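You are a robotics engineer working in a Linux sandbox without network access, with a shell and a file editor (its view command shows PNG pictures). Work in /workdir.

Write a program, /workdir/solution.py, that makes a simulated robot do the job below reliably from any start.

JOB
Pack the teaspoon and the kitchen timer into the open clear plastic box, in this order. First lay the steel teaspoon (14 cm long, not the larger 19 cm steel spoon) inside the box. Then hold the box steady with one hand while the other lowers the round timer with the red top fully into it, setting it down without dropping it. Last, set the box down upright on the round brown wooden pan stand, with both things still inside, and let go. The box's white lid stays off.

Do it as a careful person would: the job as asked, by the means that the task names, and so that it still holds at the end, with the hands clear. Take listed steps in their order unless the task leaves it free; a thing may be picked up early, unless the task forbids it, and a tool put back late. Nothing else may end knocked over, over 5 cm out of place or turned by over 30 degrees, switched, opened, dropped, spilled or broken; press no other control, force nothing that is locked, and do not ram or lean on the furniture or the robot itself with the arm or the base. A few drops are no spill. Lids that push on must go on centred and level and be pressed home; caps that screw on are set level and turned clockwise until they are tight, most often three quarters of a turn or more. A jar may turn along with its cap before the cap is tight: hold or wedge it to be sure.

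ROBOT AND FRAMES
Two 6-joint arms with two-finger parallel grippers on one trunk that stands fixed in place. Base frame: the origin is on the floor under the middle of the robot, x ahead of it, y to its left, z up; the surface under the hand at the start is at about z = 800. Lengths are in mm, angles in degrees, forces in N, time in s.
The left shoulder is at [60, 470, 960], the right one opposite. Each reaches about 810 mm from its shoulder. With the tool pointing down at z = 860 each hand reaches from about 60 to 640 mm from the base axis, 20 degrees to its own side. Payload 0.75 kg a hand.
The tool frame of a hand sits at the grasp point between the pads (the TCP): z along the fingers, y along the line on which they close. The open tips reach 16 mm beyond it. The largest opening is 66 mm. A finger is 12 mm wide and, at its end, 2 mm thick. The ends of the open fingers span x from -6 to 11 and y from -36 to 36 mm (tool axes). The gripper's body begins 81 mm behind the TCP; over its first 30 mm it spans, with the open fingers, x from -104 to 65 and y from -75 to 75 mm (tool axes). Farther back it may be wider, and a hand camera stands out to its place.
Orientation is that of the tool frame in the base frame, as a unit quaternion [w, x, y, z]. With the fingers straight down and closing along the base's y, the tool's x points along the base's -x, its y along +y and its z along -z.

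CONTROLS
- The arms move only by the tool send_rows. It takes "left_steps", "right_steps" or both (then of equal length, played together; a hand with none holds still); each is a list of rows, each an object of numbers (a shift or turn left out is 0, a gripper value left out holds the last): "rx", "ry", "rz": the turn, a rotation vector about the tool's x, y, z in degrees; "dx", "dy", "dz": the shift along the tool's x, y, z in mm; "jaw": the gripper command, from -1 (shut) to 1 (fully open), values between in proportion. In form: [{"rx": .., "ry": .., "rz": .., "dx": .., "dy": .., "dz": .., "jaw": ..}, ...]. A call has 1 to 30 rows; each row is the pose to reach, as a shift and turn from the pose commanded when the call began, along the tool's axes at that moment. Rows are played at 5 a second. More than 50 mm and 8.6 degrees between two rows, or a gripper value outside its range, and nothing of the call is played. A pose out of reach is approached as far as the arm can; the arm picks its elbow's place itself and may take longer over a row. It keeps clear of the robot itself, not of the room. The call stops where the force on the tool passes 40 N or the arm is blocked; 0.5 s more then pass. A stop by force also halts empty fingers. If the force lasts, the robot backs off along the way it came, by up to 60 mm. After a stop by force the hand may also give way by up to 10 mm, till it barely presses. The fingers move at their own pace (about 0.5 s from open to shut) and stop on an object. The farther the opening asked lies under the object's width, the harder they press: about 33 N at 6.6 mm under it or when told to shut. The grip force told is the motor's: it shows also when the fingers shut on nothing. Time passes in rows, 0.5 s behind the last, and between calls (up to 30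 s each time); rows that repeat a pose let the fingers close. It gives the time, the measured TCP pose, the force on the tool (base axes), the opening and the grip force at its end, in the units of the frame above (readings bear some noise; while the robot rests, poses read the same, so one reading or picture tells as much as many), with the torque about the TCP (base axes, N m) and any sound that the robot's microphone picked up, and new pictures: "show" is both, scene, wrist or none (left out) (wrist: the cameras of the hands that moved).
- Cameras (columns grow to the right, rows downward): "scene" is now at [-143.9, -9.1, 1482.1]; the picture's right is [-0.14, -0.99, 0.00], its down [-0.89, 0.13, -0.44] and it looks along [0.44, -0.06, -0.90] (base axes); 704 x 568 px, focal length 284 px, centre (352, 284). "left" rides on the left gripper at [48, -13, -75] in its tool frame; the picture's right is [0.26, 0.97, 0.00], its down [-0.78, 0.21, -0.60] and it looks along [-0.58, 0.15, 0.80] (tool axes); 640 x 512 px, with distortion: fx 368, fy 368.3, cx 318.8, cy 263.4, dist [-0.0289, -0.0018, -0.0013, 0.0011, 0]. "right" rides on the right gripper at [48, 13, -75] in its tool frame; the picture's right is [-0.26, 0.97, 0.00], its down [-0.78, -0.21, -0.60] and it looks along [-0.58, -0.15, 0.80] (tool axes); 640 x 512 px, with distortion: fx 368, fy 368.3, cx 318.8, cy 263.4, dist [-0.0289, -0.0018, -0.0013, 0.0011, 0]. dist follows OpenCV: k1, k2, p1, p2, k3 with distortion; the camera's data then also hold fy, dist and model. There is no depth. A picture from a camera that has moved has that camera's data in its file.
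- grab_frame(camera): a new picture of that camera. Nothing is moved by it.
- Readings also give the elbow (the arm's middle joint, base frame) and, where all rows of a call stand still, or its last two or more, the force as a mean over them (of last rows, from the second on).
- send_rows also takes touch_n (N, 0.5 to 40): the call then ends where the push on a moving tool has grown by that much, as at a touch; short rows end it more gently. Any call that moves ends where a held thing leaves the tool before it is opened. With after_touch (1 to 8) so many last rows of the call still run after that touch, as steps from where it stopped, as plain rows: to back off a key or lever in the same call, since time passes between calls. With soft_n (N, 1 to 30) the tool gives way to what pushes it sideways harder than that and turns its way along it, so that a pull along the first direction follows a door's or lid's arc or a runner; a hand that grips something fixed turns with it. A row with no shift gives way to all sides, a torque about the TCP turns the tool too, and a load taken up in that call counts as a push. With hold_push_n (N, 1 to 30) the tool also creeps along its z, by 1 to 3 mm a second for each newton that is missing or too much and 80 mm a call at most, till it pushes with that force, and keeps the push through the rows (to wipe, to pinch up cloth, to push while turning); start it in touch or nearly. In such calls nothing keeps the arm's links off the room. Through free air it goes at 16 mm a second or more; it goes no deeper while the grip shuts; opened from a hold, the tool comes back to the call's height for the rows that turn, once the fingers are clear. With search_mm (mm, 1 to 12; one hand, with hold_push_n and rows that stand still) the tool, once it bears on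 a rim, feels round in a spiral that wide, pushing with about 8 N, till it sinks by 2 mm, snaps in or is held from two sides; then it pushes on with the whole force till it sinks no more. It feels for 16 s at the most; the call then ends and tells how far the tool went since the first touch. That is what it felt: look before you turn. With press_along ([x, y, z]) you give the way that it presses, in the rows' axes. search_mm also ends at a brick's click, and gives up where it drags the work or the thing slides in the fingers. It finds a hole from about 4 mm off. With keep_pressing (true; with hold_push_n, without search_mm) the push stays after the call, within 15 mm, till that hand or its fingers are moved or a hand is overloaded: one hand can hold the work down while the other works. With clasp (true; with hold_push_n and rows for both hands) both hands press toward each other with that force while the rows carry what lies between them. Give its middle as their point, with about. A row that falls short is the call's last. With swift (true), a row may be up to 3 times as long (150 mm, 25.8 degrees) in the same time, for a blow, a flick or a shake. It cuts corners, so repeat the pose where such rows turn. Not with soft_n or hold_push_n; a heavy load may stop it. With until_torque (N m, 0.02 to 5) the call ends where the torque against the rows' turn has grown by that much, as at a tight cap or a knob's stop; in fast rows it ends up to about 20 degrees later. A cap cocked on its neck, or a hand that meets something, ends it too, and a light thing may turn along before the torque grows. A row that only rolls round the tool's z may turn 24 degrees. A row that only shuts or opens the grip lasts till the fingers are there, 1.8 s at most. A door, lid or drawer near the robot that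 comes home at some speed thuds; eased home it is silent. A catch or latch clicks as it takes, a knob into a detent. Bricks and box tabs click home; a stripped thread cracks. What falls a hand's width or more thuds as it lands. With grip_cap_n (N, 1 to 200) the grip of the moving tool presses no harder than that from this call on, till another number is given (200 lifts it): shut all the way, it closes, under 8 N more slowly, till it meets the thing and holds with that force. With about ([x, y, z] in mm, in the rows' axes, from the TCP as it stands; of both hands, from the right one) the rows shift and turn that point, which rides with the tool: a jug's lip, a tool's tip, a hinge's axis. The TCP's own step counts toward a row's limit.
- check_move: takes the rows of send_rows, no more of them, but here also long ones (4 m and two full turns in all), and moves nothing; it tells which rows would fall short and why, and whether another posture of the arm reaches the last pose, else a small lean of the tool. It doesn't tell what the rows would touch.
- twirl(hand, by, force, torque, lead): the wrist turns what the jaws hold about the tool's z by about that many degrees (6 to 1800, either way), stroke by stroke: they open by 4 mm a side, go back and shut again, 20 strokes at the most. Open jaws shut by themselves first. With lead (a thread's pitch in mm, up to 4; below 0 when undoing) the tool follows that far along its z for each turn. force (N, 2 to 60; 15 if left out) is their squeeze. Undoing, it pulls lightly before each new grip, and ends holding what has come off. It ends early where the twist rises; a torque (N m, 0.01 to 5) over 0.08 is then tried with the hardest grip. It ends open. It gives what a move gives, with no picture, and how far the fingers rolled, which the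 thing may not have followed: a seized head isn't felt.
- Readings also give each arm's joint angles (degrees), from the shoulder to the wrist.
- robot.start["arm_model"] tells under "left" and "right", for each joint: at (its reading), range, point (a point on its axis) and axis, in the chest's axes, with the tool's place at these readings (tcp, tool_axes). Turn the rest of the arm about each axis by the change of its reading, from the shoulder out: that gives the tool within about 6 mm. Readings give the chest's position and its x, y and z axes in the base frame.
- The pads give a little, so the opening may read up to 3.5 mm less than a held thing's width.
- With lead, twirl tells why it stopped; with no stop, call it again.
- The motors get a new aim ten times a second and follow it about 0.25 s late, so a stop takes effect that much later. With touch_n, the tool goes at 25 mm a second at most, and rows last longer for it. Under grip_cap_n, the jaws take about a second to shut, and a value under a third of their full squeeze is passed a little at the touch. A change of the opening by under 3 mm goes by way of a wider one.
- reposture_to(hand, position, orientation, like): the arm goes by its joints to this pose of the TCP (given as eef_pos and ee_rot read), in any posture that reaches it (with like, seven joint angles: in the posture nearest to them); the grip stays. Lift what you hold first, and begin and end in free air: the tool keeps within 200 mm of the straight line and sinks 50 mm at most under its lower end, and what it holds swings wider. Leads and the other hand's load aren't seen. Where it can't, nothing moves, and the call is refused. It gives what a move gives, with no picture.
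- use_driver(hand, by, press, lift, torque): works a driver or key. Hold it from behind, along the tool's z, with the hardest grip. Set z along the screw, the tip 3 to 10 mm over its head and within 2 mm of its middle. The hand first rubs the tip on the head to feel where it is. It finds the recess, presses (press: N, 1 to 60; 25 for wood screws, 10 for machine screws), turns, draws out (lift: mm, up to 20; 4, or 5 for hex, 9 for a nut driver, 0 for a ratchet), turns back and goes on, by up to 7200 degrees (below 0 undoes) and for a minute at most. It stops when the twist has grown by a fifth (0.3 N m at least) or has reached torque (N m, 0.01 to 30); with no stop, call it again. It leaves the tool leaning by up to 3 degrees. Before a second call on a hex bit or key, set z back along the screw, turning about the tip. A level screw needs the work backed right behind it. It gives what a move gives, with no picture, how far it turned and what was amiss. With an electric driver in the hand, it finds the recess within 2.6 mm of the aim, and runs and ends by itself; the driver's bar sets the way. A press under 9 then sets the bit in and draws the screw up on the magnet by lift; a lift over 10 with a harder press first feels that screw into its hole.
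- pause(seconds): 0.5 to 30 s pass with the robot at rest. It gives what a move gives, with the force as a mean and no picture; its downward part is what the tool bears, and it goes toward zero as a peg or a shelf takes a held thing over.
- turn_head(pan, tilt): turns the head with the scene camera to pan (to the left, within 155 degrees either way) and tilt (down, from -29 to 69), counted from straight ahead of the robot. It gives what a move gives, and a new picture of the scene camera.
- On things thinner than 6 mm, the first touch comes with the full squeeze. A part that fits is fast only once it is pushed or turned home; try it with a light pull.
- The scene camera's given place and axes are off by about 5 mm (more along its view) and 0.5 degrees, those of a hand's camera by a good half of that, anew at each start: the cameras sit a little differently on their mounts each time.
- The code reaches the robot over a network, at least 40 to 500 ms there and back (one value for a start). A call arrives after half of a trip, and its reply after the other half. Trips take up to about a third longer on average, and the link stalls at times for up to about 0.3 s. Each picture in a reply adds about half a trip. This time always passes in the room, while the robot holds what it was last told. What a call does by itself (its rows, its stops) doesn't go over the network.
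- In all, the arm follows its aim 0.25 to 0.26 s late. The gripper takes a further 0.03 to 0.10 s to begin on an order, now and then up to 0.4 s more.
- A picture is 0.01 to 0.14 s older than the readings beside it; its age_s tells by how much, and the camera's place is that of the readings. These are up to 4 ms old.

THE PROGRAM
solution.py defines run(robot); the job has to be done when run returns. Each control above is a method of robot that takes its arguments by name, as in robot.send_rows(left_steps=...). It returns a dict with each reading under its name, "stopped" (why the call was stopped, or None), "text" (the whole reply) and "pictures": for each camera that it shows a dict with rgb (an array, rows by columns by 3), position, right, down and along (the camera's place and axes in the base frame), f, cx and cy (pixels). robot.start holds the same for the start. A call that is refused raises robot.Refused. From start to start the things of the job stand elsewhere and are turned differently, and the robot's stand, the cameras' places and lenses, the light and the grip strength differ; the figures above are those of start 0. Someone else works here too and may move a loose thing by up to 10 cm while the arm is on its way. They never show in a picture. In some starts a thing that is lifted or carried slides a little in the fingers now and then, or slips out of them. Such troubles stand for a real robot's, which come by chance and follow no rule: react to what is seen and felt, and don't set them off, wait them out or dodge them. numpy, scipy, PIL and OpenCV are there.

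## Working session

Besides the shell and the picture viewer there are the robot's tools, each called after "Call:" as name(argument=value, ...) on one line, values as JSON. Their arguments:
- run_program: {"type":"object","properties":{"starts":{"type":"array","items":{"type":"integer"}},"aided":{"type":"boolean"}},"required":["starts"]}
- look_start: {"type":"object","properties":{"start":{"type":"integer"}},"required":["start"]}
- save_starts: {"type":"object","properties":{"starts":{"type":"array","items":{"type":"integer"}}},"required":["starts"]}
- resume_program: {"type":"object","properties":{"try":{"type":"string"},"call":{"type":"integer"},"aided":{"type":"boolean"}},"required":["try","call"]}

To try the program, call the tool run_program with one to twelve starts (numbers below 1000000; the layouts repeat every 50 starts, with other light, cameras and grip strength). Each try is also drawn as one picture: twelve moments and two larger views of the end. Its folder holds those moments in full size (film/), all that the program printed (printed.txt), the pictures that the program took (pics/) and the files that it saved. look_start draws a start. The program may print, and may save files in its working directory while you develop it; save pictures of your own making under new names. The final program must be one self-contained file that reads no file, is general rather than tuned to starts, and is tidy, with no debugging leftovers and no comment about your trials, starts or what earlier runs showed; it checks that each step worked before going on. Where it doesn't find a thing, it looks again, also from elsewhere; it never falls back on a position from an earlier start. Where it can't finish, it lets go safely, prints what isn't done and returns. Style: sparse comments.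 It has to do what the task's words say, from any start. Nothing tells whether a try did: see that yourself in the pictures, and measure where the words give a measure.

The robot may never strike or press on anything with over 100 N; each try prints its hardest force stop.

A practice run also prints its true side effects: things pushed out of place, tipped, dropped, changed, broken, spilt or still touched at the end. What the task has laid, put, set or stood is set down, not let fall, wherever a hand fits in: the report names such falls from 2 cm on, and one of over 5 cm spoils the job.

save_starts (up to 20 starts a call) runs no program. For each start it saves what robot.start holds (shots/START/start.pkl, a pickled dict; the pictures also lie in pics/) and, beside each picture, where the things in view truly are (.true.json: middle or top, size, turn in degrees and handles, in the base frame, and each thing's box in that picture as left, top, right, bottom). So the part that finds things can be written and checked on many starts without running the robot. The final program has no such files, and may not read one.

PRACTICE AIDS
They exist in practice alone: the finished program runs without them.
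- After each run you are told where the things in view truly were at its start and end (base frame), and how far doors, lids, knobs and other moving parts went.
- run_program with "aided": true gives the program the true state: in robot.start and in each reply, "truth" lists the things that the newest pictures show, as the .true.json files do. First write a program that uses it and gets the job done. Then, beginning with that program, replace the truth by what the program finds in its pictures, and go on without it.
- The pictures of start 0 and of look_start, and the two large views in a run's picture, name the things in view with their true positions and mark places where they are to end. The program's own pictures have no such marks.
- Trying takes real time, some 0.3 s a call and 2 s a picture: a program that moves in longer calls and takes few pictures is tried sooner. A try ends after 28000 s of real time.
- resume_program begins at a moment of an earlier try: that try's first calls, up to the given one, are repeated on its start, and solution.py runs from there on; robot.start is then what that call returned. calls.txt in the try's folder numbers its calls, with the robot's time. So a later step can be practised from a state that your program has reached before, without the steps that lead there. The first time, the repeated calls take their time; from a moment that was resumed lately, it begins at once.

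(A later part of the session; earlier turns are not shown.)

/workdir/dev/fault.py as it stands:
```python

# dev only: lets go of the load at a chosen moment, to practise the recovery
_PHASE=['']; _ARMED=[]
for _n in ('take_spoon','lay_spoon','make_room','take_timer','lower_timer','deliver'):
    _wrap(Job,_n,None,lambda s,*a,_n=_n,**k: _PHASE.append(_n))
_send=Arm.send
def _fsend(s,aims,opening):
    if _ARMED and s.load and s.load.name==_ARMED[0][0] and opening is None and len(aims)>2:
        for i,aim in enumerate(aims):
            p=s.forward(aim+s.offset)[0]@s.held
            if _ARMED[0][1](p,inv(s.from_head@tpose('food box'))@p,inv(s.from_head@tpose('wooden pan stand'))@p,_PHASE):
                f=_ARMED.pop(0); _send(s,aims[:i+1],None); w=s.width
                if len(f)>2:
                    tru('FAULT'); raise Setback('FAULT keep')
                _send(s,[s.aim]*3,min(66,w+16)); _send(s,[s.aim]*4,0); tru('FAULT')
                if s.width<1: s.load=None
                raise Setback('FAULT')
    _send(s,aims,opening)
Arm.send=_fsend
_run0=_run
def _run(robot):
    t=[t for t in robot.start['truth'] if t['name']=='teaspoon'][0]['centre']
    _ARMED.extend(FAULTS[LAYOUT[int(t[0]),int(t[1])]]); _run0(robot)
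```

Call:
run_program(starts=[5000,5001,5002,5004,5005,5006,5007,5008,5010,5012])

```text
start 5000: the program ran to its end; ended at 235 s after 117 calls; force stops 0; side effects: none; picture: runs/024_start5000/film.png
truly, at the start (base frame, mm): teaspoon middle [378.0, 26.0, 807.0], turned 13.0 degrees; food box middle [333.0, -111.0, 830.0], turned -39.0 degrees; kitchen timer middle [445.0, -331.0, 817.0], turned 25.0 degrees; wooden pan stand middle [299.0, 251.0, 807.0], turned -107.0 degrees; black grape middle [537.0, 170.0, 812.0], turned -111.0 degrees; green grape middle [549.0, 148.0, 812.0], turned 82.0 degrees; green grape middle [532.0, 193.0, 812.0], turned -24.0 degrees; banana slice middle [552.0, -3.0, 818.0], turned 30.0 degrees; black grape middle [566.0, 132.0, 812.0], turned 69.0 degrees; dial middle [445.0, -331.0, 848.0], turned to 0.0 degrees (shut 0.0, open 355.0); banana slice middle [542.0, -37.0, 818.0], turned -84.0 degrees; banana slice middle [552.0, -3.0, 809.0], turned 21.0 degrees; orange segment middle [565.0, 163.0, 812.0], turned 141.0 degrees; banana slice middle [543.0, -39.0, 809.0], turned -76.0 degrees; orange segment middle [554.0, 212.0, 811.0], turned 95.0 degrees; banana slice middle [546.0, -82.0, 818.0], turned -41.0 degrees
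truly, at the end (base frame, mm): teaspoon middle [296.0, 254.0, 824.0], turned 76.0 degrees; food box middle [298.0, 252.0, 843.0], turned -95.0 degrees; kitchen timer middle [298.0, 227.0, 840.0], turned 25.0 degrees; wooden pan stand middle [299.0, 251.0, 806.0], turned -108.0 degrees; dial middle [302.0, 221.0, 870.0], turned to -0.0 degrees (shut 0.0, open 355.0); lid middle [350.0, 449.0, 813.0], turned -90.0 degrees; green grape middle [532.0, 193.0, 812.0], turned -24.0 degrees; orange segment middle [554.0, 212.0, 811.0], turned 95.0 degrees; round cake mould middle [595.0, -285.0, 829.0], turned -90.0 degrees; black grape middle [537.0, 170.0, 812.0], turned -111.0 degrees; green grape middle [590.0, 259.0, 812.0], turned -23.0 degrees; apple wedge middle [584.0, 226.0, 813.0], turned -82.0 degrees; green grape middle [549.0, 148.0, 812.0], turned 82.0 degrees; orange segment middle [565.0, 163.0, 812.0], turned 141.0 degrees; green grape middle [589.0, 178.0, 812.0], turned -51.0 degrees; kitchen scale middle [620.0, 470.0, 809.0], turned -90.0 degrees
truly, parts that move: dial turns from 0 (shut) to 355 (open) degrees: 0 at the start, 0 to 0.2 on the way, -0 at the end; kitchen scale tare button slides from 0 (shut) to 2 (open) mm: -0 at the start, -0 to -0 on the way, -0 at the end; left burner knob turns from 0 (shut) to 140 (open) degrees: 0 at the start, 0 to 0 on the way, 0 at the end; top drawer slides from 0 (shut) to 665 (open) mm: 0 at the start, 0 to 0 on the way, 0 at the end
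The box stands on the pan stand with the teaspoon and the timer in it.

start 5001: the program ran to its end; ended at 191 s after 124 calls; force stops 0; side effects: none; picture: runs/024_start5001/film.png
truly, at the start (base frame, mm): teaspoon middle [360.0, 107.0, 807.0], turned 177.0 degrees; food box middle [368.0, 11.0, 830.0], turned 170.0 degrees; kitchen timer middle [421.0, -163.0, 817.0], turned 165.0 degrees; wooden pan stand middle [340.0, 301.0, 807.0], turned 43.0 degrees; dial middle [421.0, -163.0, 848.0], turned to 0.0 degrees (shut 0.0, open 355.0); banana slice middle [552.0, 97.0, 818.0], turned 30.0 degrees; banana slice middle [542.0, 63.0, 818.0], turned -84.0 degrees; banana slice middle [552.0, 96.0, 809.0], turned 21.0 degrees; banana slice middle [543.0, 61.0, 809.0], turned -76.0 degrees; black grape middle [537.0, 270.0, 812.0], turned -111.0 degrees; green grape middle [549.0, 248.0, 812.0], turned 82.0 degrees; banana slice middle [546.0, 18.0, 818.0], turned -41.0 degrees; green grape middle [532.0, 293.0, 812.0], turned -24.0 degrees; black grape middle [566.0, 232.0, 812.0], turned 69.0 degrees; banana slice middle [546.0, 19.0, 809.0], turned -35.0 degrees; orange segment middle [565.0, 263.0, 812.0], turned 141.0 degrees
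truly, at the end (base frame, mm): teaspoon middle [336.0, 300.0, 824.0], turned 71.0 degrees; food box middle [336.0, 298.0, 843.0], turned 82.0 degrees; kitchen timer middle [336.0, 274.0, 841.0], turned 166.0 degrees; wooden pan stand middle [340.0, 301.0, 806.0], turned 43.0 degrees; dial middle [339.0, 267.0, 870.0], turned to -0.0 degrees (shut 0.0, open 355.0); lid middle [350.0, 549.0, 813.0], turned -90.0 degrees; green grape middle [532.0, 293.0, 812.0], turned -24.0 degrees; left burner knob middle [529.0, -497.0, 856.0], turned to 0.0 degrees (shut 0.0, open 140.0); black grape middle [537.0, 270.0, 812.0], turned -111.0 degrees; orange segment middle [554.0, 311.0, 811.0], turned 95.0 degrees; green grape middle [549.0, 248.0, 812.0], turned 82.0 degrees; orange segment middle [565.0, 263.0, 812.0], turned 141.0 degrees; apple wedge middle [585.0, 325.0, 813.0], turned -82.0 degrees; black grape middle [566.0, 232.0, 812.0], turned 69.0 degrees; green grape middle [589.0, 278.0, 812.0], turned -51.0 degrees; steel plate of wedges and grapes middle [605.0, 290.0, 809.0], turned -90.0 degrees
truly, parts that move: dial turns from 0 (shut) to 355 (open) degrees: 0 at the start, 0 to 0.1 on the way, -0 at the end; left burner knob turns from 0 (shut) to 140 (open) degrees: 0 at the start, 0 to 0 on the way, 0 at the end; top drawer slides from 0 (shut) to 665 (open) mm: 0 at the start, 0 to 0 on the way, 0 at the end
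The box stands on the pan stand with the teaspoon and the timer in it.

start 5002: the program ran to its end; ended at 221 s after 121 calls; force stops 0; side effects: none; picture: runs/024_start5002/film.png
truly, at the start (base frame, mm): teaspoon middle [337.0, 105.0, 807.0], turned -175.0 degrees; food box middle [378.0, -103.0, 830.0], turned 170.0 degrees; kitchen timer middle [350.0, -303.0, 817.0], turned -92.0 degrees; wooden pan stand middle [331.0, 301.0, 807.0], turned 158.0 degrees; dial middle [350.0, -303.0, 848.0], turned to 0.0 degrees (shut 0.0, open 355.0); banana slice middle [546.0, -32.0, 818.0], turned -41.0 degrees; round cake mould middle [595.0, -235.0, 829.0], turned -90.0 degrees; banana slice middle [552.0, 47.0, 818.0], turned 30.0 degrees; banana slice middle [542.0, 13.0, 818.0], turned -84.0 degrees; black grape middle [537.0, 220.0, 812.0], turned -111.0 degrees; spoilt banana slice middle [584.0, -60.0, 809.0], turned 96.0 degrees; green grape middle [549.0, 198.0, 812.0], turned 82.0 degrees; banana slice middle [552.0, 47.0, 809.0], turned 21.0 degrees; green grape middle [532.0, 243.0, 812.0], turned -24.0 degrees; banana slice middle [577.0, -7.0, 816.0], turned -34.0 degrees; black grape middle [566.0, 182.0, 812.0], turned 69.0 degrees
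truly, at the end (base frame, mm): teaspoon middle [326.0, 293.0, 824.0], turned 74.0 degrees; food box middle [325.0, 292.0, 843.0], turned 83.0 degrees; kitchen timer middle [325.0, 266.0, 841.0], turned -90.0 degrees; wooden pan stand middle [331.0, 301.0, 806.0], turned 158.0 degrees; dial middle [328.0, 260.0, 870.0], turned to -0.0 degrees (shut 0.0, open 355.0); lid middle [350.0, 499.0, 813.0], turned -90.0 degrees; green grape middle [532.0, 243.0, 812.0], turned -24.0 degrees; orange segment middle [554.0, 262.0, 811.0], turned 95.0 degrees; black grape middle [537.0, 220.0, 812.0], turned -111.0 degrees; left burner knob middle [529.0, -547.0, 856.0], turned to 0.0 degrees (shut 0.0, open 140.0); green grape middle [549.0, 198.0, 812.0], turned 82.0 degrees; apple wedge middle [584.0, 276.0, 813.0], turned -82.0 degrees; orange segment middle [565.0, 213.0, 812.0], turned 141.0 degrees; green grape middle [589.0, 228.0, 812.0], turned -51.0 degrees; round cake mould middle [595.0, -235.0, 829.0], turned -90.0 degrees; black grape middle [566.0, 182.0, 812.0], turned 69.0 degrees
truly, parts that move: dial turns from 0 (shut) to 355 (open) degrees: 0 at the start, 0 to 0 on the way, -0 at the end; left burner knob turns from 0 (shut) to 140 (open) degrees: 0 at the start, 0 to 0 on the way, 0 at the end; top drawer slides from 0 (shut) to 665 (open) mm: 0 at the start, 0 to 0 on the way, 0 at the end
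The box stands on the pan stand with the teaspoon and the timer in it.

start 5004: the program ran to its end; ended at 189 s after 122 calls; force stops 0; side effects: none; picture: runs/024_start5004/film.png
truly, at the start (base frame, mm): teaspoon middle [415.0, 167.0, 807.0], turned 178.0 degrees; food box middle [326.0, 7.0, 830.0], turned -139.0 degrees; kitchen timer middle [440.0, -248.0, 817.0], turned 23.0 degrees; wooden pan stand middle [332.0, 300.0, 807.0], turned -156.0 degrees; dial middle [440.0, -248.0, 848.0], turned to 0.0 degrees (shut 0.0, open 355.0); banana slice middle [552.0, 97.0, 818.0], turned 30.0 degrees; banana slice middle [542.0, 63.0, 818.0], turned -84.0 degrees; banana slice middle [552.0, 96.0, 809.0], turned 21.0 degrees; banana slice middle [543.0, 61.0, 809.0], turned -76.0 degrees; black grape middle [537.0, 270.0, 812.0], turned -111.0 degrees; green grape middle [549.0, 248.0, 812.0], turned 82.0 degrees; banana slice middle [546.0, 18.0, 818.0], turned -41.0 degrees; green grape middle [532.0, 293.0, 812.0], turned -24.0 degrees; black grape middle [566.0, 232.0, 812.0], turned 69.0 degrees; banana slice middle [546.0, 19.0, 809.0], turned -35.0 degrees; orange segment middle [565.0, 263.0, 812.0], turned 141.0 degrees
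truly, at the end (base frame, mm): teaspoon middle [325.0, 302.0, 824.0], turned 74.0 degrees; food box middle [325.0, 300.0, 843.0], turned -95.0 degrees; kitchen timer middle [325.0, 276.0, 841.0], turned 24.0 degrees; wooden pan stand middle [332.0, 300.0, 806.0], turned -156.0 degrees; dial middle [330.0, 269.0, 870.0], turned to 0.0 degrees (shut 0.0, open 355.0); lid middle [350.0, 549.0, 813.0], turned -90.0 degrees; left burner knob middle [529.0, -497.0, 856.0], turned to 0.0 degrees (shut 0.0, open 140.0); orange segment middle [554.0, 311.0, 811.0], turned 95.0 degrees; orange segment middle [565.0, 263.0, 812.0], turned 141.0 degrees; apple wedge middle [585.0, 325.0, 813.0], turned -82.0 degrees; steel plate of wedges and grapes middle [605.0, 290.0, 809.0], turned -90.0 degrees; round cake mould middle [595.0, -185.0, 829.0], turned -90.0 degrees; orange segment middle [606.0, 236.0, 811.0], turned 41.0 degrees; apple wedge middle [629.0, 322.0, 812.0], turned -74.0 degrees; apple wedge middle [630.0, 265.0, 814.0], turned 163.0 degrees; steel saucepan middle [647.0, -494.0, 970.0], turned 175.0 degrees
truly, parts that move: dial turns from 0 (shut) to 355 (open) degrees: 0 at the start, 0 to 0 on the way, 0 at the end; left burner knob turns from 0 (shut) to 140 (open) degrees: 0 at the start, 0 to 0 on the way, 0 at the end; top drawer slides from 0 (shut) to 665 (open) mm: 0 at the start, 0 to 0 on the way, 0 at the end
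The box stands on the pan stand with the teaspoon and the timer in it.

start 5005: the program ran to its end; ended at 228 s after 115 calls; force stops 0; side effects: none; picture: runs/024_start5005/film.png
truly, at the start (base frame, mm): teaspoon middle [370.0, 100.0, 807.0], turned 0.0 degrees; food box middle [343.0, -63.0, 830.0], turned 41.0 degrees; kitchen timer middle [274.0, -224.0, 817.0], turned -55.0 degrees; wooden pan stand middle [392.0, 262.0, 807.0], turned -162.0 degrees; dial middle [274.0, -224.0, 848.0], turned to 0.0 degrees (shut 0.0, open 355.0); black grape middle [537.0, 170.0, 812.0], turned -111.0 degrees; green grape middle [532.0, 193.0, 812.0], turned -24.0 degrees; green grape middle [549.0, 148.0, 812.0], turned 82.0 degrees; banana slice middle [546.0, -82.0, 818.0], turned -41.0 degrees; black grape middle [566.0, 132.0, 812.0], turned 69.0 degrees; orange segment middle [565.0, 163.0, 812.0], turned 141.0 degrees; round cake mould middle [595.0, -285.0, 829.0], turned -90.0 degrees; banana slice middle [552.0, -3.0, 818.0], turned 30.0 degrees; orange segment middle [554.0, 211.0, 811.0], turned 95.0 degrees; banana slice middle [542.0, -37.0, 818.0], turned -84.0 degrees; spoilt banana slice middle [584.0, -110.0, 809.0], turned 96.0 degrees
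truly, at the end (base frame, mm): teaspoon middle [387.0, 263.0, 824.0], turned 76.0 degrees; food box middle [390.0, 262.0, 843.0], turned 87.0 degrees; kitchen timer middle [391.0, 240.0, 841.0], turned -59.0 degrees; wooden pan stand middle [392.0, 262.0, 806.0], turned -162.0 degrees; dial middle [395.0, 234.0, 870.0], turned to 0.1 degrees (shut 0.0, open 355.0); lid middle [350.0, 449.0, 813.0], turned -90.0 degrees; green grape middle [532.0, 193.0, 812.0], turned -24.0 degrees; round cake mould middle [595.0, -285.0, 829.0], turned -90.0 degrees; orange segment middle [554.0, 211.0, 811.0], turned 95.0 degrees; black grape middle [537.0, 170.0, 812.0], turned -111.0 degrees; green grape middle [590.0, 259.0, 812.0], turned -23.0 degrees; apple wedge middle [585.0, 225.0, 813.0], turned -82.0 degrees; left burner knob middle [529.0, -597.0, 856.0], turned to 0.0 degrees (shut 0.0, open 140.0); green grape middle [549.0, 148.0, 812.0], turned 82.0 degrees; orange segment middle [565.0, 163.0, 812.0], turned 141.0 degrees; black grape middle [623.0, 257.0, 812.0], turned -6.0 degrees
truly, parts that move: dial turns from 0 (shut) to 355 (open) degrees: 0 at the start, 0 to 0.4 on the way, 0.1 at the end; left burner knob turns from 0 (shut) to 140 (open) degrees: 0 at the start, 0 to 0 on the way, 0 at the end; kitchen scale tare button slides from 0 (shut) to 2 (open) mm: -0 at the start, -0 to -0 on the way, -0 at the end; top drawer slides from 0 (shut) to 665 (open) mm: 0 at the start, 0 to 0 on the way, 0 at the end
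The box stands on the pan stand with the teaspoon and the timer in it.

start 5006: the program ran to its end; ended at 182 s after 125 calls; force stops 0; side effects: none; picture: runs/024_start5006/film.png
truly, at the start (base frame, mm): teaspoon middle [320.0, 155.0, 807.0], turned 176.0 degrees; food box middle [398.0, 51.0, 830.0], turned -11.0 degrees; kitchen timer middle [341.0, -146.0, 817.0], turned -168.0 degrees; wooden pan stand middle [291.0, 280.0, 807.0], turned 17.0 degrees; dial middle [341.0, -146.0, 848.0], turned to 0.0 degrees (shut 0.0, open 355.0); banana slice middle [546.0, 18.0, 818.0], turned -41.0 degrees; banana slice middle [546.0, 19.0, 809.0], turned -35.0 degrees; banana slice middle [542.0, 63.0, 818.0], turned -84.0 degrees; banana slice middle [543.0, 61.0, 809.0], turned -76.0 degrees; spoilt banana slice middle [584.0, -10.0, 809.0], turned 96.0 degrees; banana slice middle [577.0, 43.0, 816.0], turned -34.0 degrees; banana slice middle [552.0, 97.0, 818.0], turned 30.0 degrees; banana slice middle [573.0, 45.0, 808.0], turned -27.0 degrees; banana slice middle [552.0, 97.0, 809.0], turned 21.0 degrees; mango cube middle [604.0, 13.0, 825.0], turned -153.0 degrees; round cake mould middle [595.0, -185.0, 829.0], turned -90.0 degrees
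truly, at the end (base frame, mm): teaspoon middle [285.0, 280.0, 824.0], turned 75.0 degrees; food box middle [287.0, 278.0, 843.0], turned -93.0 degrees; kitchen timer middle [288.0, 254.0, 840.0], turned -169.0 degrees; wooden pan stand middle [291.0, 280.0, 806.0], turned 16.0 degrees; dial middle [291.0, 247.0, 870.0], turned to 0.0 degrees (shut 0.0, open 355.0); lid middle [350.0, 549.0, 813.0], turned -90.0 degrees; left burner knob middle [529.0, -497.0, 856.0], turned to 0.0 degrees (shut 0.0, open 140.0); green grape middle [532.0, 293.0, 812.0], turned -24.0 degrees; black grape middle [537.0, 270.0, 812.0], turned -111.0 degrees; orange segment middle [554.0, 312.0, 811.0], turned 95.0 degrees; green grape middle [549.0, 248.0, 812.0], turned 82.0 degrees; orange segment middle [565.0, 263.0, 812.0], turned 141.0 degrees; kitchen scale tare button middle [534.0, 515.0, 819.0], slid to -0.0 (shut 0.0, open 2.0); apple wedge middle [584.0, 326.0, 813.0], turned -82.0 degrees; green grape middle [590.0, 359.0, 812.0], turned -23.0 degrees; black grape middle [566.0, 232.0, 812.0], turned 69.0 degrees
truly, parts that move: dial turns from 0 (shut) to 355 (open) degrees: 0 at the start, 0 to 0.4 on the way, 0 at the end; left burner knob turns from 0 (shut) to 140 (open) degrees: 0 at the start, 0 to 0 on the way, 0 at the end; kitchen scale tare button slides from 0 (shut) to 2 (open) mm: -0 at the start, -0 to -0 on the way, -0 at the end
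The box stands on the pan stand with the teaspoon and the timer in it.

start 5007: the program ran to its end; ended at 203 s after 120 calls; force stops 0; side effects: none; picture: runs/024_start5007/film.png
truly, at the start (base frame, mm): teaspoon middle [470.0, 97.0, 807.0], turned 87.0 degrees; food box middle [382.0, -133.0, 830.0], turned -119.0 degrees; kitchen timer middle [354.0, -279.0, 817.0], turned 177.0 degrees; wooden pan stand middle [338.0, 310.0, 807.0], turned 70.0 degrees; dial middle [354.0, -279.0, 848.0], turned to 0.0 degrees (shut 0.0, open 355.0); banana slice middle [546.0, -32.0, 818.0], turned -41.0 degrees; banana slice middle [546.0, -31.0, 809.0], turned -35.0 degrees; banana slice middle [542.0, 13.0, 818.0], turned -84.0 degrees; round cake mould middle [595.0, -235.0, 829.0], turned -90.0 degrees; banana slice middle [543.0, 11.0, 809.0], turned -76.0 degrees; spoilt banana slice middle [584.0, -60.0, 809.0], turned 96.0 degrees; banana slice middle [577.0, -7.0, 816.0], turned -34.0 degrees; banana slice middle [552.0, 47.0, 818.0], turned 30.0 degrees; mango cube middle [604.0, -37.0, 825.0], turned -153.0 degrees; banana slice middle [573.0, -5.0, 808.0], turned -27.0 degrees; banana slice middle [552.0, 46.0, 809.0], turned 21.0 degrees
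truly, at the end (base frame, mm): teaspoon middle [334.0, 310.0, 824.0], turned 73.0 degrees; food box middle [335.0, 309.0, 843.0], turned -96.0 degrees; kitchen timer middle [335.0, 283.0, 841.0], turned -177.0 degrees; wooden pan stand middle [338.0, 310.0, 806.0], turned 70.0 degrees; dial middle [338.0, 277.0, 870.0], turned to -0.0 degrees (shut 0.0, open 355.0); lid middle [350.0, 499.0, 813.0], turned -90.0 degrees; green grape middle [532.0, 243.0, 812.0], turned -24.0 degrees; orange segment middle [554.0, 261.0, 811.0], turned 95.0 degrees; black grape middle [537.0, 220.0, 812.0], turned -111.0 degrees; left burner knob middle [529.0, -547.0, 856.0], turned to 0.0 degrees (shut 0.0, open 140.0); green grape middle [590.0, 309.0, 812.0], turned -23.0 degrees; apple wedge middle [585.0, 275.0, 813.0], turned -82.0 degrees; green grape middle [549.0, 198.0, 812.0], turned 82.0 degrees; orange segment middle [565.0, 213.0, 812.0], turned 141.0 degrees; green grape middle [589.0, 228.0, 812.0], turned -51.0 degrees; black grape middle [566.0, 182.0, 812.0], turned 69.0 degrees
truly, parts that move: dial turns from 0 (shut) to 355 (open) degrees: 0 at the start, 0 to 0.1 on the way, -0 at the end; left burner knob turns from 0 (shut) to 140 (open) degrees: 0 at the start, 0 to 0 on the way, 0 at the end; top drawer slides from 0 (shut) to 665 (open) mm: 0 at the start, 0 to 0 on the way, 0 at the end
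The box stands on the pan stand with the teaspoon and the timer in it.

start 5008: the program ran to its end; ended at 202 s after 123 calls; force stops 0; side effects: none; picture: runs/024_start5008/film.png
truly, at the start (base frame, mm): teaspoon middle [420.0, 90.0, 807.0], turned 0.0 degrees; food box middle [391.0, -39.0, 830.0], turned -120.0 degrees; kitchen timer middle [314.0, -268.0, 817.0], turned -149.0 degrees; wooden pan stand middle [384.0, 238.0, 807.0], turned 157.0 degrees; dial middle [314.0, -268.0, 848.0], turned to 0.0 degrees (shut 0.0, open 355.0); banana slice middle [602.0, 47.0, 818.0], turned 30.0 degrees; banana slice middle [592.0, 13.0, 818.0], turned -84.0 degrees; black grape middle [587.0, 220.0, 812.0], turned -111.0 degrees; banana slice middle [602.0, 46.0, 809.0], turned 21.0 degrees; green grape middle [599.0, 198.0, 812.0], turned 82.0 degrees; banana slice middle [593.0, 11.0, 809.0], turned -76.0 degrees; green grape middle [582.0, 243.0, 812.0], turned -24.0 degrees; black grape middle [616.0, 182.0, 812.0], turned 69.0 degrees; banana slice middle [596.0, -32.0, 818.0], turned -41.0 degrees; orange segment middle [615.0, 213.0, 812.0], turned 141.0 degrees; banana slice middle [596.0, -31.0, 809.0], turned -35.0 degrees
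truly, at the end (base frame, mm): teaspoon middle [378.0, 236.0, 824.0], turned 72.0 degrees; food box middle [379.0, 234.0, 843.0], turned -95.0 degrees; kitchen timer middle [379.0, 208.0, 840.0], turned -150.0 degrees; wooden pan stand middle [384.0, 238.0, 806.0], turned 157.0 degrees; dial middle [382.0, 202.0, 870.0], turned to 0.0 degrees (shut 0.0, open 355.0); lid middle [400.0, 499.0, 813.0], turned -90.0 degrees; orange segment middle [604.0, 261.0, 811.0], turned 95.0 degrees; left burner knob middle [579.0, -547.0, 856.0], turned to 0.0 degrees (shut 0.0, open 140.0); apple wedge middle [635.0, 275.0, 813.0], turned -82.0 degrees; orange segment middle [615.0, 213.0, 812.0], turned 141.0 degrees; round cake mould middle [645.0, -235.0, 829.0], turned -90.0 degrees; steel plate of wedges and grapes middle [655.0, 240.0, 809.0], turned -90.0 degrees; apple wedge middle [679.0, 272.0, 812.0], turned -74.0 degrees; orange segment middle [656.0, 186.0, 811.0], turned 41.0 degrees; apple wedge middle [680.0, 215.0, 814.0], turned 163.0 degrees; kitchen scale middle [670.0, 520.0, 809.0], turned -90.0 degrees
truly, parts that move: dial turns from 0 (shut) to 355 (open) degrees: 0 at the start, 0 to 0.1 on the way, 0 at the end; kitchen scale tare button slides from 0 (shut) to 2 (open) mm: -0 at the start, -0 to -0 on the way, -0 at the end; left burner knob turns from 0 (shut) to 140 (open) degrees: 0 at the start, 0 to 0 on the way, 0 at the end; top drawer slides from 0 (shut) to 665 (open) mm: 0 at the start, 0 to 0 on the way, 0 at the end
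The box stands on the pan stand with the teaspoon and the timer in it.

start 5010: the program ran to its end; ended at 227 s after 126 calls; force stops 0; side effects: none; picture: runs/024_start5010/film.png
truly, at the start (base frame, mm): teaspoon middle [336.0, 161.0, 807.0], turned -141.0 degrees; food box middle [383.0, -18.0, 830.0], turned -160.0 degrees; kitchen timer middle [479.0, -317.0, 817.0], turned 46.0 degrees; wooden pan stand middle [451.0, 317.0, 807.0], turned -9.0 degrees; dial middle [479.0, -317.0, 848.0], turned to 0.0 degrees (shut 0.0, open 355.0); black grape middle [587.0, 220.0, 812.0], turned -111.0 degrees; green grape middle [582.0, 243.0, 812.0], turned -24.0 degrees; green grape middle [599.0, 198.0, 812.0], turned 82.0 degrees; banana slice middle [596.0, -32.0, 818.0], turned -41.0 degrees; banana slice middle [596.0, -31.0, 809.0], turned -35.0 degrees; black grape middle [616.0, 182.0, 812.0], turned 69.0 degrees; banana slice middle [602.0, 47.0, 818.0], turned 30.0 degrees; orange segment middle [615.0, 213.0, 812.0], turned 141.0 degrees; orange segment middle [604.0, 262.0, 811.0], turned 95.0 degrees; banana slice middle [592.0, 13.0, 818.0], turned -84.0 degrees; banana slice middle [602.0, 47.0, 809.0], turned 21.0 degrees
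truly, at the end (base frame, mm): teaspoon middle [445.0, 318.0, 824.0], turned 76.0 degrees; food box middle [445.0, 316.0, 843.0], turned -94.0 degrees; kitchen timer middle [447.0, 293.0, 841.0], turned 40.0 degrees; wooden pan stand middle [451.0, 317.0, 806.0], turned -9.0 degrees; dial middle [450.0, 286.0, 871.0], turned to 0.1 degrees (shut 0.0, open 355.0); lid middle [400.0, 499.0, 813.0], turned -90.0 degrees; green grape middle [582.0, 243.0, 812.0], turned -24.0 degrees; black grape middle [587.0, 220.0, 812.0], turned -111.0 degrees; orange segment middle [604.0, 262.0, 811.0], turned 95.0 degrees; left burner knob middle [579.0, -547.0, 856.0], turned to 0.0 degrees (shut 0.0, open 140.0); green grape middle [599.0, 198.0, 812.0], turned 82.0 degrees; green grape middle [640.0, 309.0, 812.0], turned -23.0 degrees; apple wedge middle [634.0, 276.0, 813.0], turned -82.0 degrees; orange segment middle [615.0, 213.0, 812.0], turned 141.0 degrees; black grape middle [616.0, 182.0, 812.0], turned 69.0 degrees; green grape middle [639.0, 228.0, 812.0], turned -51.0 degrees
truly, parts that move: dial turns from 0 (shut) to 355 (open) degrees: 0 at the start, 0 to 0.3 on the way, 0.1 at the end; left burner knob turns from 0 (shut) to 140 (open) degrees: 0 at the start, 0 to 0 on the way, 0 at the end; top drawer slides from 0 (shut) to 665 (open) mm: 0 at the start, 0 to 0 on the way, 0 at the end
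The box stands on the pan stand with the teaspoon and the timer in it.

start 5012: the program ran to its end; ended at 226 s after 115 calls; force stops 0; side effects: none; picture: runs/024_start5012/film.png
truly, at the start (base frame, mm): teaspoon middle [316.0, 123.0, 807.0], turned 175.0 degrees; food box middle [304.0, -69.0, 830.0], turned 164.0 degrees; kitchen timer middle [458.0, -105.0, 817.0], turned 3.0 degrees; wooden pan stand middle [379.0, 320.0, 807.0], turned -95.0 degrees; dial middle [458.0, -105.0, 848.0], turned to 0.0 degrees (shut 0.0, open 355.0); green grape middle [532.0, 243.0, 812.0], turned -24.0 degrees; black grape middle [537.0, 220.0, 812.0], turned -111.0 degrees; green grape middle [549.0, 198.0, 812.0], turned 82.0 degrees; orange segment middle [554.0, 262.0, 811.0], turned 95.0 degrees; orange segment middle [565.0, 213.0, 812.0], turned 141.0 degrees; black grape middle [566.0, 182.0, 812.0], turned 69.0 degrees; banana slice middle [546.0, -32.0, 818.0], turned -41.0 degrees; banana slice middle [546.0, -31.0, 809.0], turned -35.0 degrees; green grape middle [589.0, 228.0, 812.0], turned -51.0 degrees; banana slice middle [542.0, 13.0, 818.0], turned -84.0 degrees; apple wedge middle [584.0, 276.0, 813.0], turned -82.0 degrees
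truly, at the end (base frame, mm): teaspoon middle [372.0, 319.0, 824.0], turned 76.0 degrees; food box middle [376.0, 317.0, 843.0], turned 85.0 degrees; kitchen timer middle [378.0, 296.0, 841.0], turned 2.0 degrees; wooden pan stand middle [379.0, 320.0, 806.0], turned -95.0 degrees; dial middle [381.0, 290.0, 871.0], turned to -0.0 degrees (shut 0.0, open 355.0); lid middle [350.0, 499.0, 813.0], turned -90.0 degrees; green grape middle [532.0, 243.0, 812.0], turned -24.0 degrees; orange segment middle [554.0, 262.0, 811.0], turned 95.0 degrees; black grape middle [537.0, 220.0, 812.0], turned -111.0 degrees; left burner knob middle [529.0, -547.0, 856.0], turned to 0.0 degrees (shut 0.0, open 140.0); green grape middle [590.0, 309.0, 812.0], turned -23.0 degrees; green grape middle [549.0, 198.0, 812.0], turned 82.0 degrees; apple wedge middle [584.0, 276.0, 813.0], turned -82.0 degrees; orange segment middle [565.0, 213.0, 812.0], turned 141.0 degrees; green grape middle [589.0, 228.0, 812.0], turned -51.0 degrees; black grape middle [566.0, 182.0, 812.0], turned 69.0 degrees
truly, parts that move: dial turns from 0 (shut) to 355 (open) degrees: 0 at the start, 0 to 0.3 on the way, -0 at the end; left burner knob turns from 0 (shut) to 140 (open) degrees: 0 at the start, 0 to 0 on the way, 0 at the end; top drawer slides from 0 (shut) to 665 (open) mm: 0 at the start, 0 to 0 on the way, 0 at the end
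The box stands on the pan stand with the teaspoon and the timer in it.
```

View /workdir/runs/024_start5002/film.png

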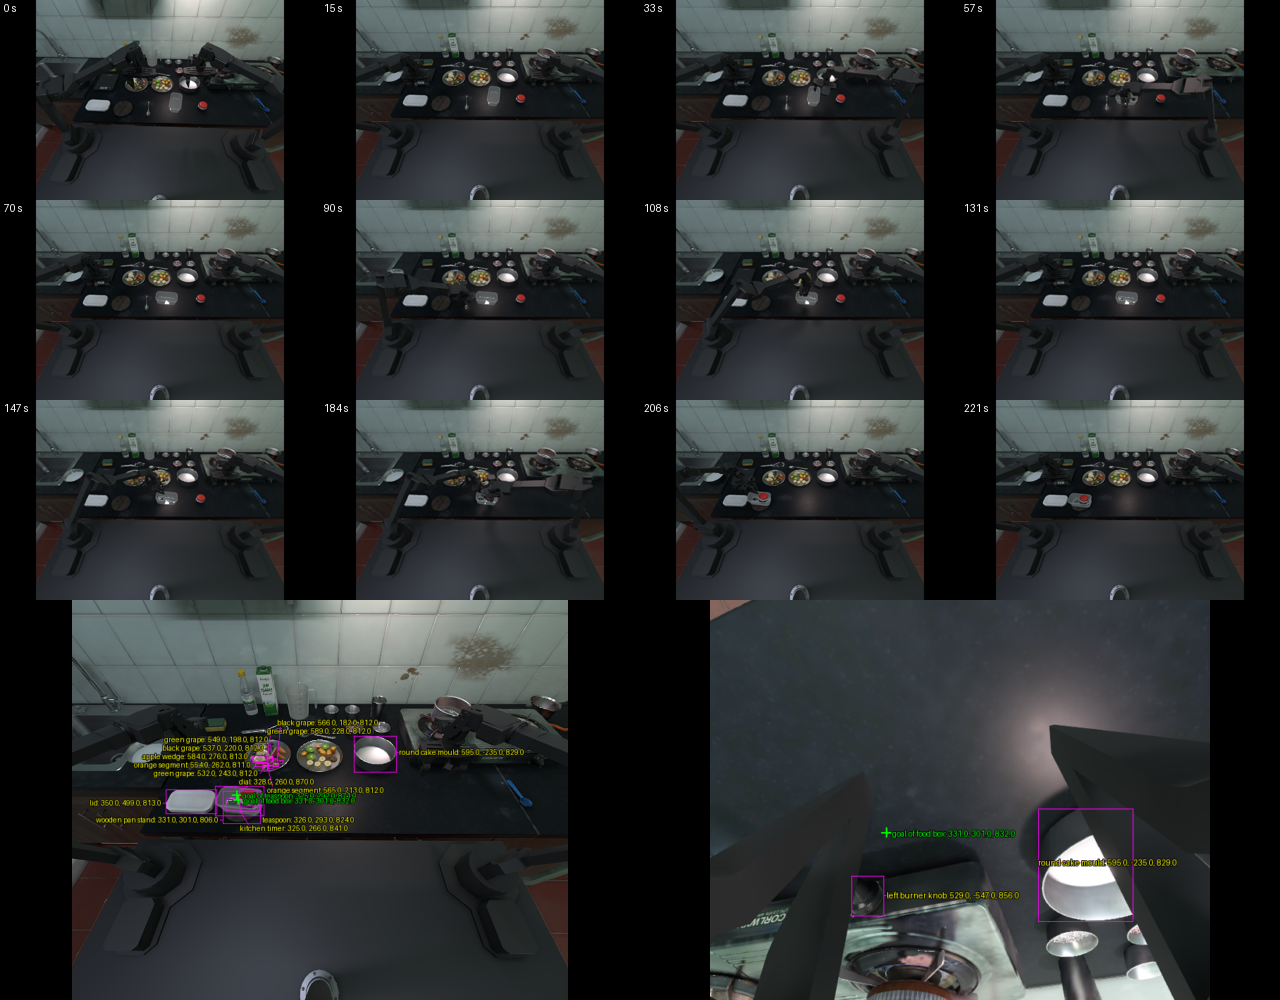

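```bash
cd /workdir; cat src/a_see.py src/b_arm.py src/c_job.py > solution.py; awk 'length>120{print FILENAME":"FNR": "length}' solution.py; grep -nE "open\(|truth|dbg|pickle|imwrite|print\(" solution.py; grep -n -A28 "^def best_of" solution.py; grep -E " m0\.[0-6]" runs/024*/log.txt | cut -c1-110 | head -12; grep -h spoon_in runs/024*/log.txt | awk '{printf "%s ",$3}'
```

```text
1299:                print("Not as asked: the timer fell into the box instead of being set down.")
1322:                print("The box stands on the pan stand with the teaspoon and the timer in it.")
1325:            print(f"Setback: {setback}.")
1333:    print("Not done:", ", ".join(left_out + ["the box is not properly on the pan stand."]))
335:def best_of(fits):
336-    return max(fits, key=lambda result: result.match + 0.5 * result.firm - result.strain)
337-
338-
339-def sways(cov):
340-    """Twists of the camera to start from, where it may be farther off than a fit can bridge."""
341-    weights = np.array([0, 0, 1, 3, 3, 0])  # only height and tilt change how a thing looks
342-    variances, directions = np.linalg.eigh(cov[6:, 6:] * np.outer(weights, weights))
343-    wide = variances > 50
344-    steps = 1.5 * (directions[:, wide] / np.sqrt(variances[wide])).T * weights @ cov[6:, 6:]
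345-    return [signs @ steps for signs in product((0, 1, -1), repeat=len(steps))]
346-
347-
348-def locate(view, shape, guess, within, turn_within=0.0, cov=None):
349-    """The best fit of a shape near a guessed pose."""
350-    cov = doubt(guess, LEVEL) if cov is None else cov
351-    step = 3.0 if shape is SPOON else 4.0
352-    span = step * np.arange(-(within // step), within // step + 1)
353-    turns = 4.0 * np.arange(-(turn_within // 4), turn_within // 4 + 1)
354-    poses = [nudged(guess, np.r_[0, 0, 0, 0, 0, angle]) for angle in turns]
355-    return best_of(fit(view, shape, pose, cov, 1.5 * step, sway) for sway in sways(cov)
356-                   for _, pose in search(view, shape, poses, at_height(grid(span, span), 0), step, sway)[:3])
357-
358-
359-# ---------------------------------------------------------------- finding things in the head camera's picture
360-
361-WORK_AREA = (170, 660), (-520, 520)
362-
363-
runs/024_start5002/log.txt:  v026 #121 box m0.62 s1.00 f0.45 d [-2.7  0.9 -0.1 -0.  -0.  -0.8]
runs/024_start5005/log.txt:  v010 #50 teaspoon m0.64 s0.35 f0.29 d [-0.2  0.8  0.7  0.3  0.3 -0.6]
runs/024_start5006/log.txt:  v004 #22 teaspoon m0.63 s0.36 f0.34 d [ 0.2  0.9  1.  -2.8 -2.4  1.7]
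runs/024_start5007/log.txt:  v010 #50 teaspoon m0.44 s0.33 f0.12 d [ 1.7 -0.3 -0.6  3.5  1.   2.7]
0.65 0.63 0.52 0.55 0.54 0.58 0.58 0.43 0.76 0.60 
```

```bash
cd /workdir; cat dev/fbuild.py | head -20; grep -noE "'(spoon|timer|box)_[a-z]+'" dev/fault.py | tr '\n' ' '
```

```text
import sys; sys.path.insert(0,'/workdir/dev'); import geo
L={}
for n in range(40):
    t=geo.truth(n); t=t if isinstance(t,dict) else {x['name']:x for x in t}; L[int(t['teaspoon']['centre'][0]),int(t['teaspoon']['centre'][1])]=n
K={'spoon_low':"('teaspoon',lambda p,b,s,ph:p[2,3]>850)",
'spoon_box':"('teaspoon',lambda p,b,s,ph:norm(xy(b))<15 and p[2,3]<885)",
'spoon_rim':"('teaspoon',lambda p,b,s,ph:norm(xy(b))<55)",
'timer_low':"('timer',lambda p,b,s,ph:p[2,3]>850)",
'timer_rim':"('timer',lambda p,b,s,ph:norm(xy(b))<85)",
'timer_box':"('timer',lambda p,b,s,ph:norm(xy(b))<35 and p[2,3]<865)",
'box_room':"('box',lambda p,b,s,ph:'deliver' not in ph and p[2,3]>815 and norm(xy(b))>20)",
'box_lift':"('box',lambda p,b,s,ph:'deliver' in ph and norm(xy(b))>30)",
'box_half':"('box',lambda p,b,s,ph:'deliver' in ph and norm(xy(s))<75)",
'timer_keep':"('timer',lambda p,b,s,ph:norm(xy(b))<35 and p[2,3]<850,1)",
'box_keep':"('box',lambda p,b,s,ph:'deliver' in ph and norm(xy(s))<30,1)",
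'box_on':"('box',lambda p,b,s,ph:'deliver' in ph and norm(xy(s))<30)"}
F='{'+','.join('%s:[%s]'%(a.split(':')[0],','.join(K[k] for k in a.split(':')[1].split(','))) for a in sys.argv[1:])+'}'
src=''.join(open('/workdir/'+f).read() for f in ('src/a_see.py','src/b_arm.py','src/c_job.py','dev/rec.py'))
open('/workdir/solution.py','w').write(src+'\nLAYOUT=%r\nFAULTS=%s\n'%(L,F)+open('/workdir/dev/fault.py').read())
```

```bash
cd /workdir; ls; cat src/a_see.py src/b_arm.py src/c_job.py | diff - solution.py && echo same; wc solution.py
```

```text
dev
pics
runs
shots
solution.py
src
start0
same
 1333  7418 62493 solution.py
```

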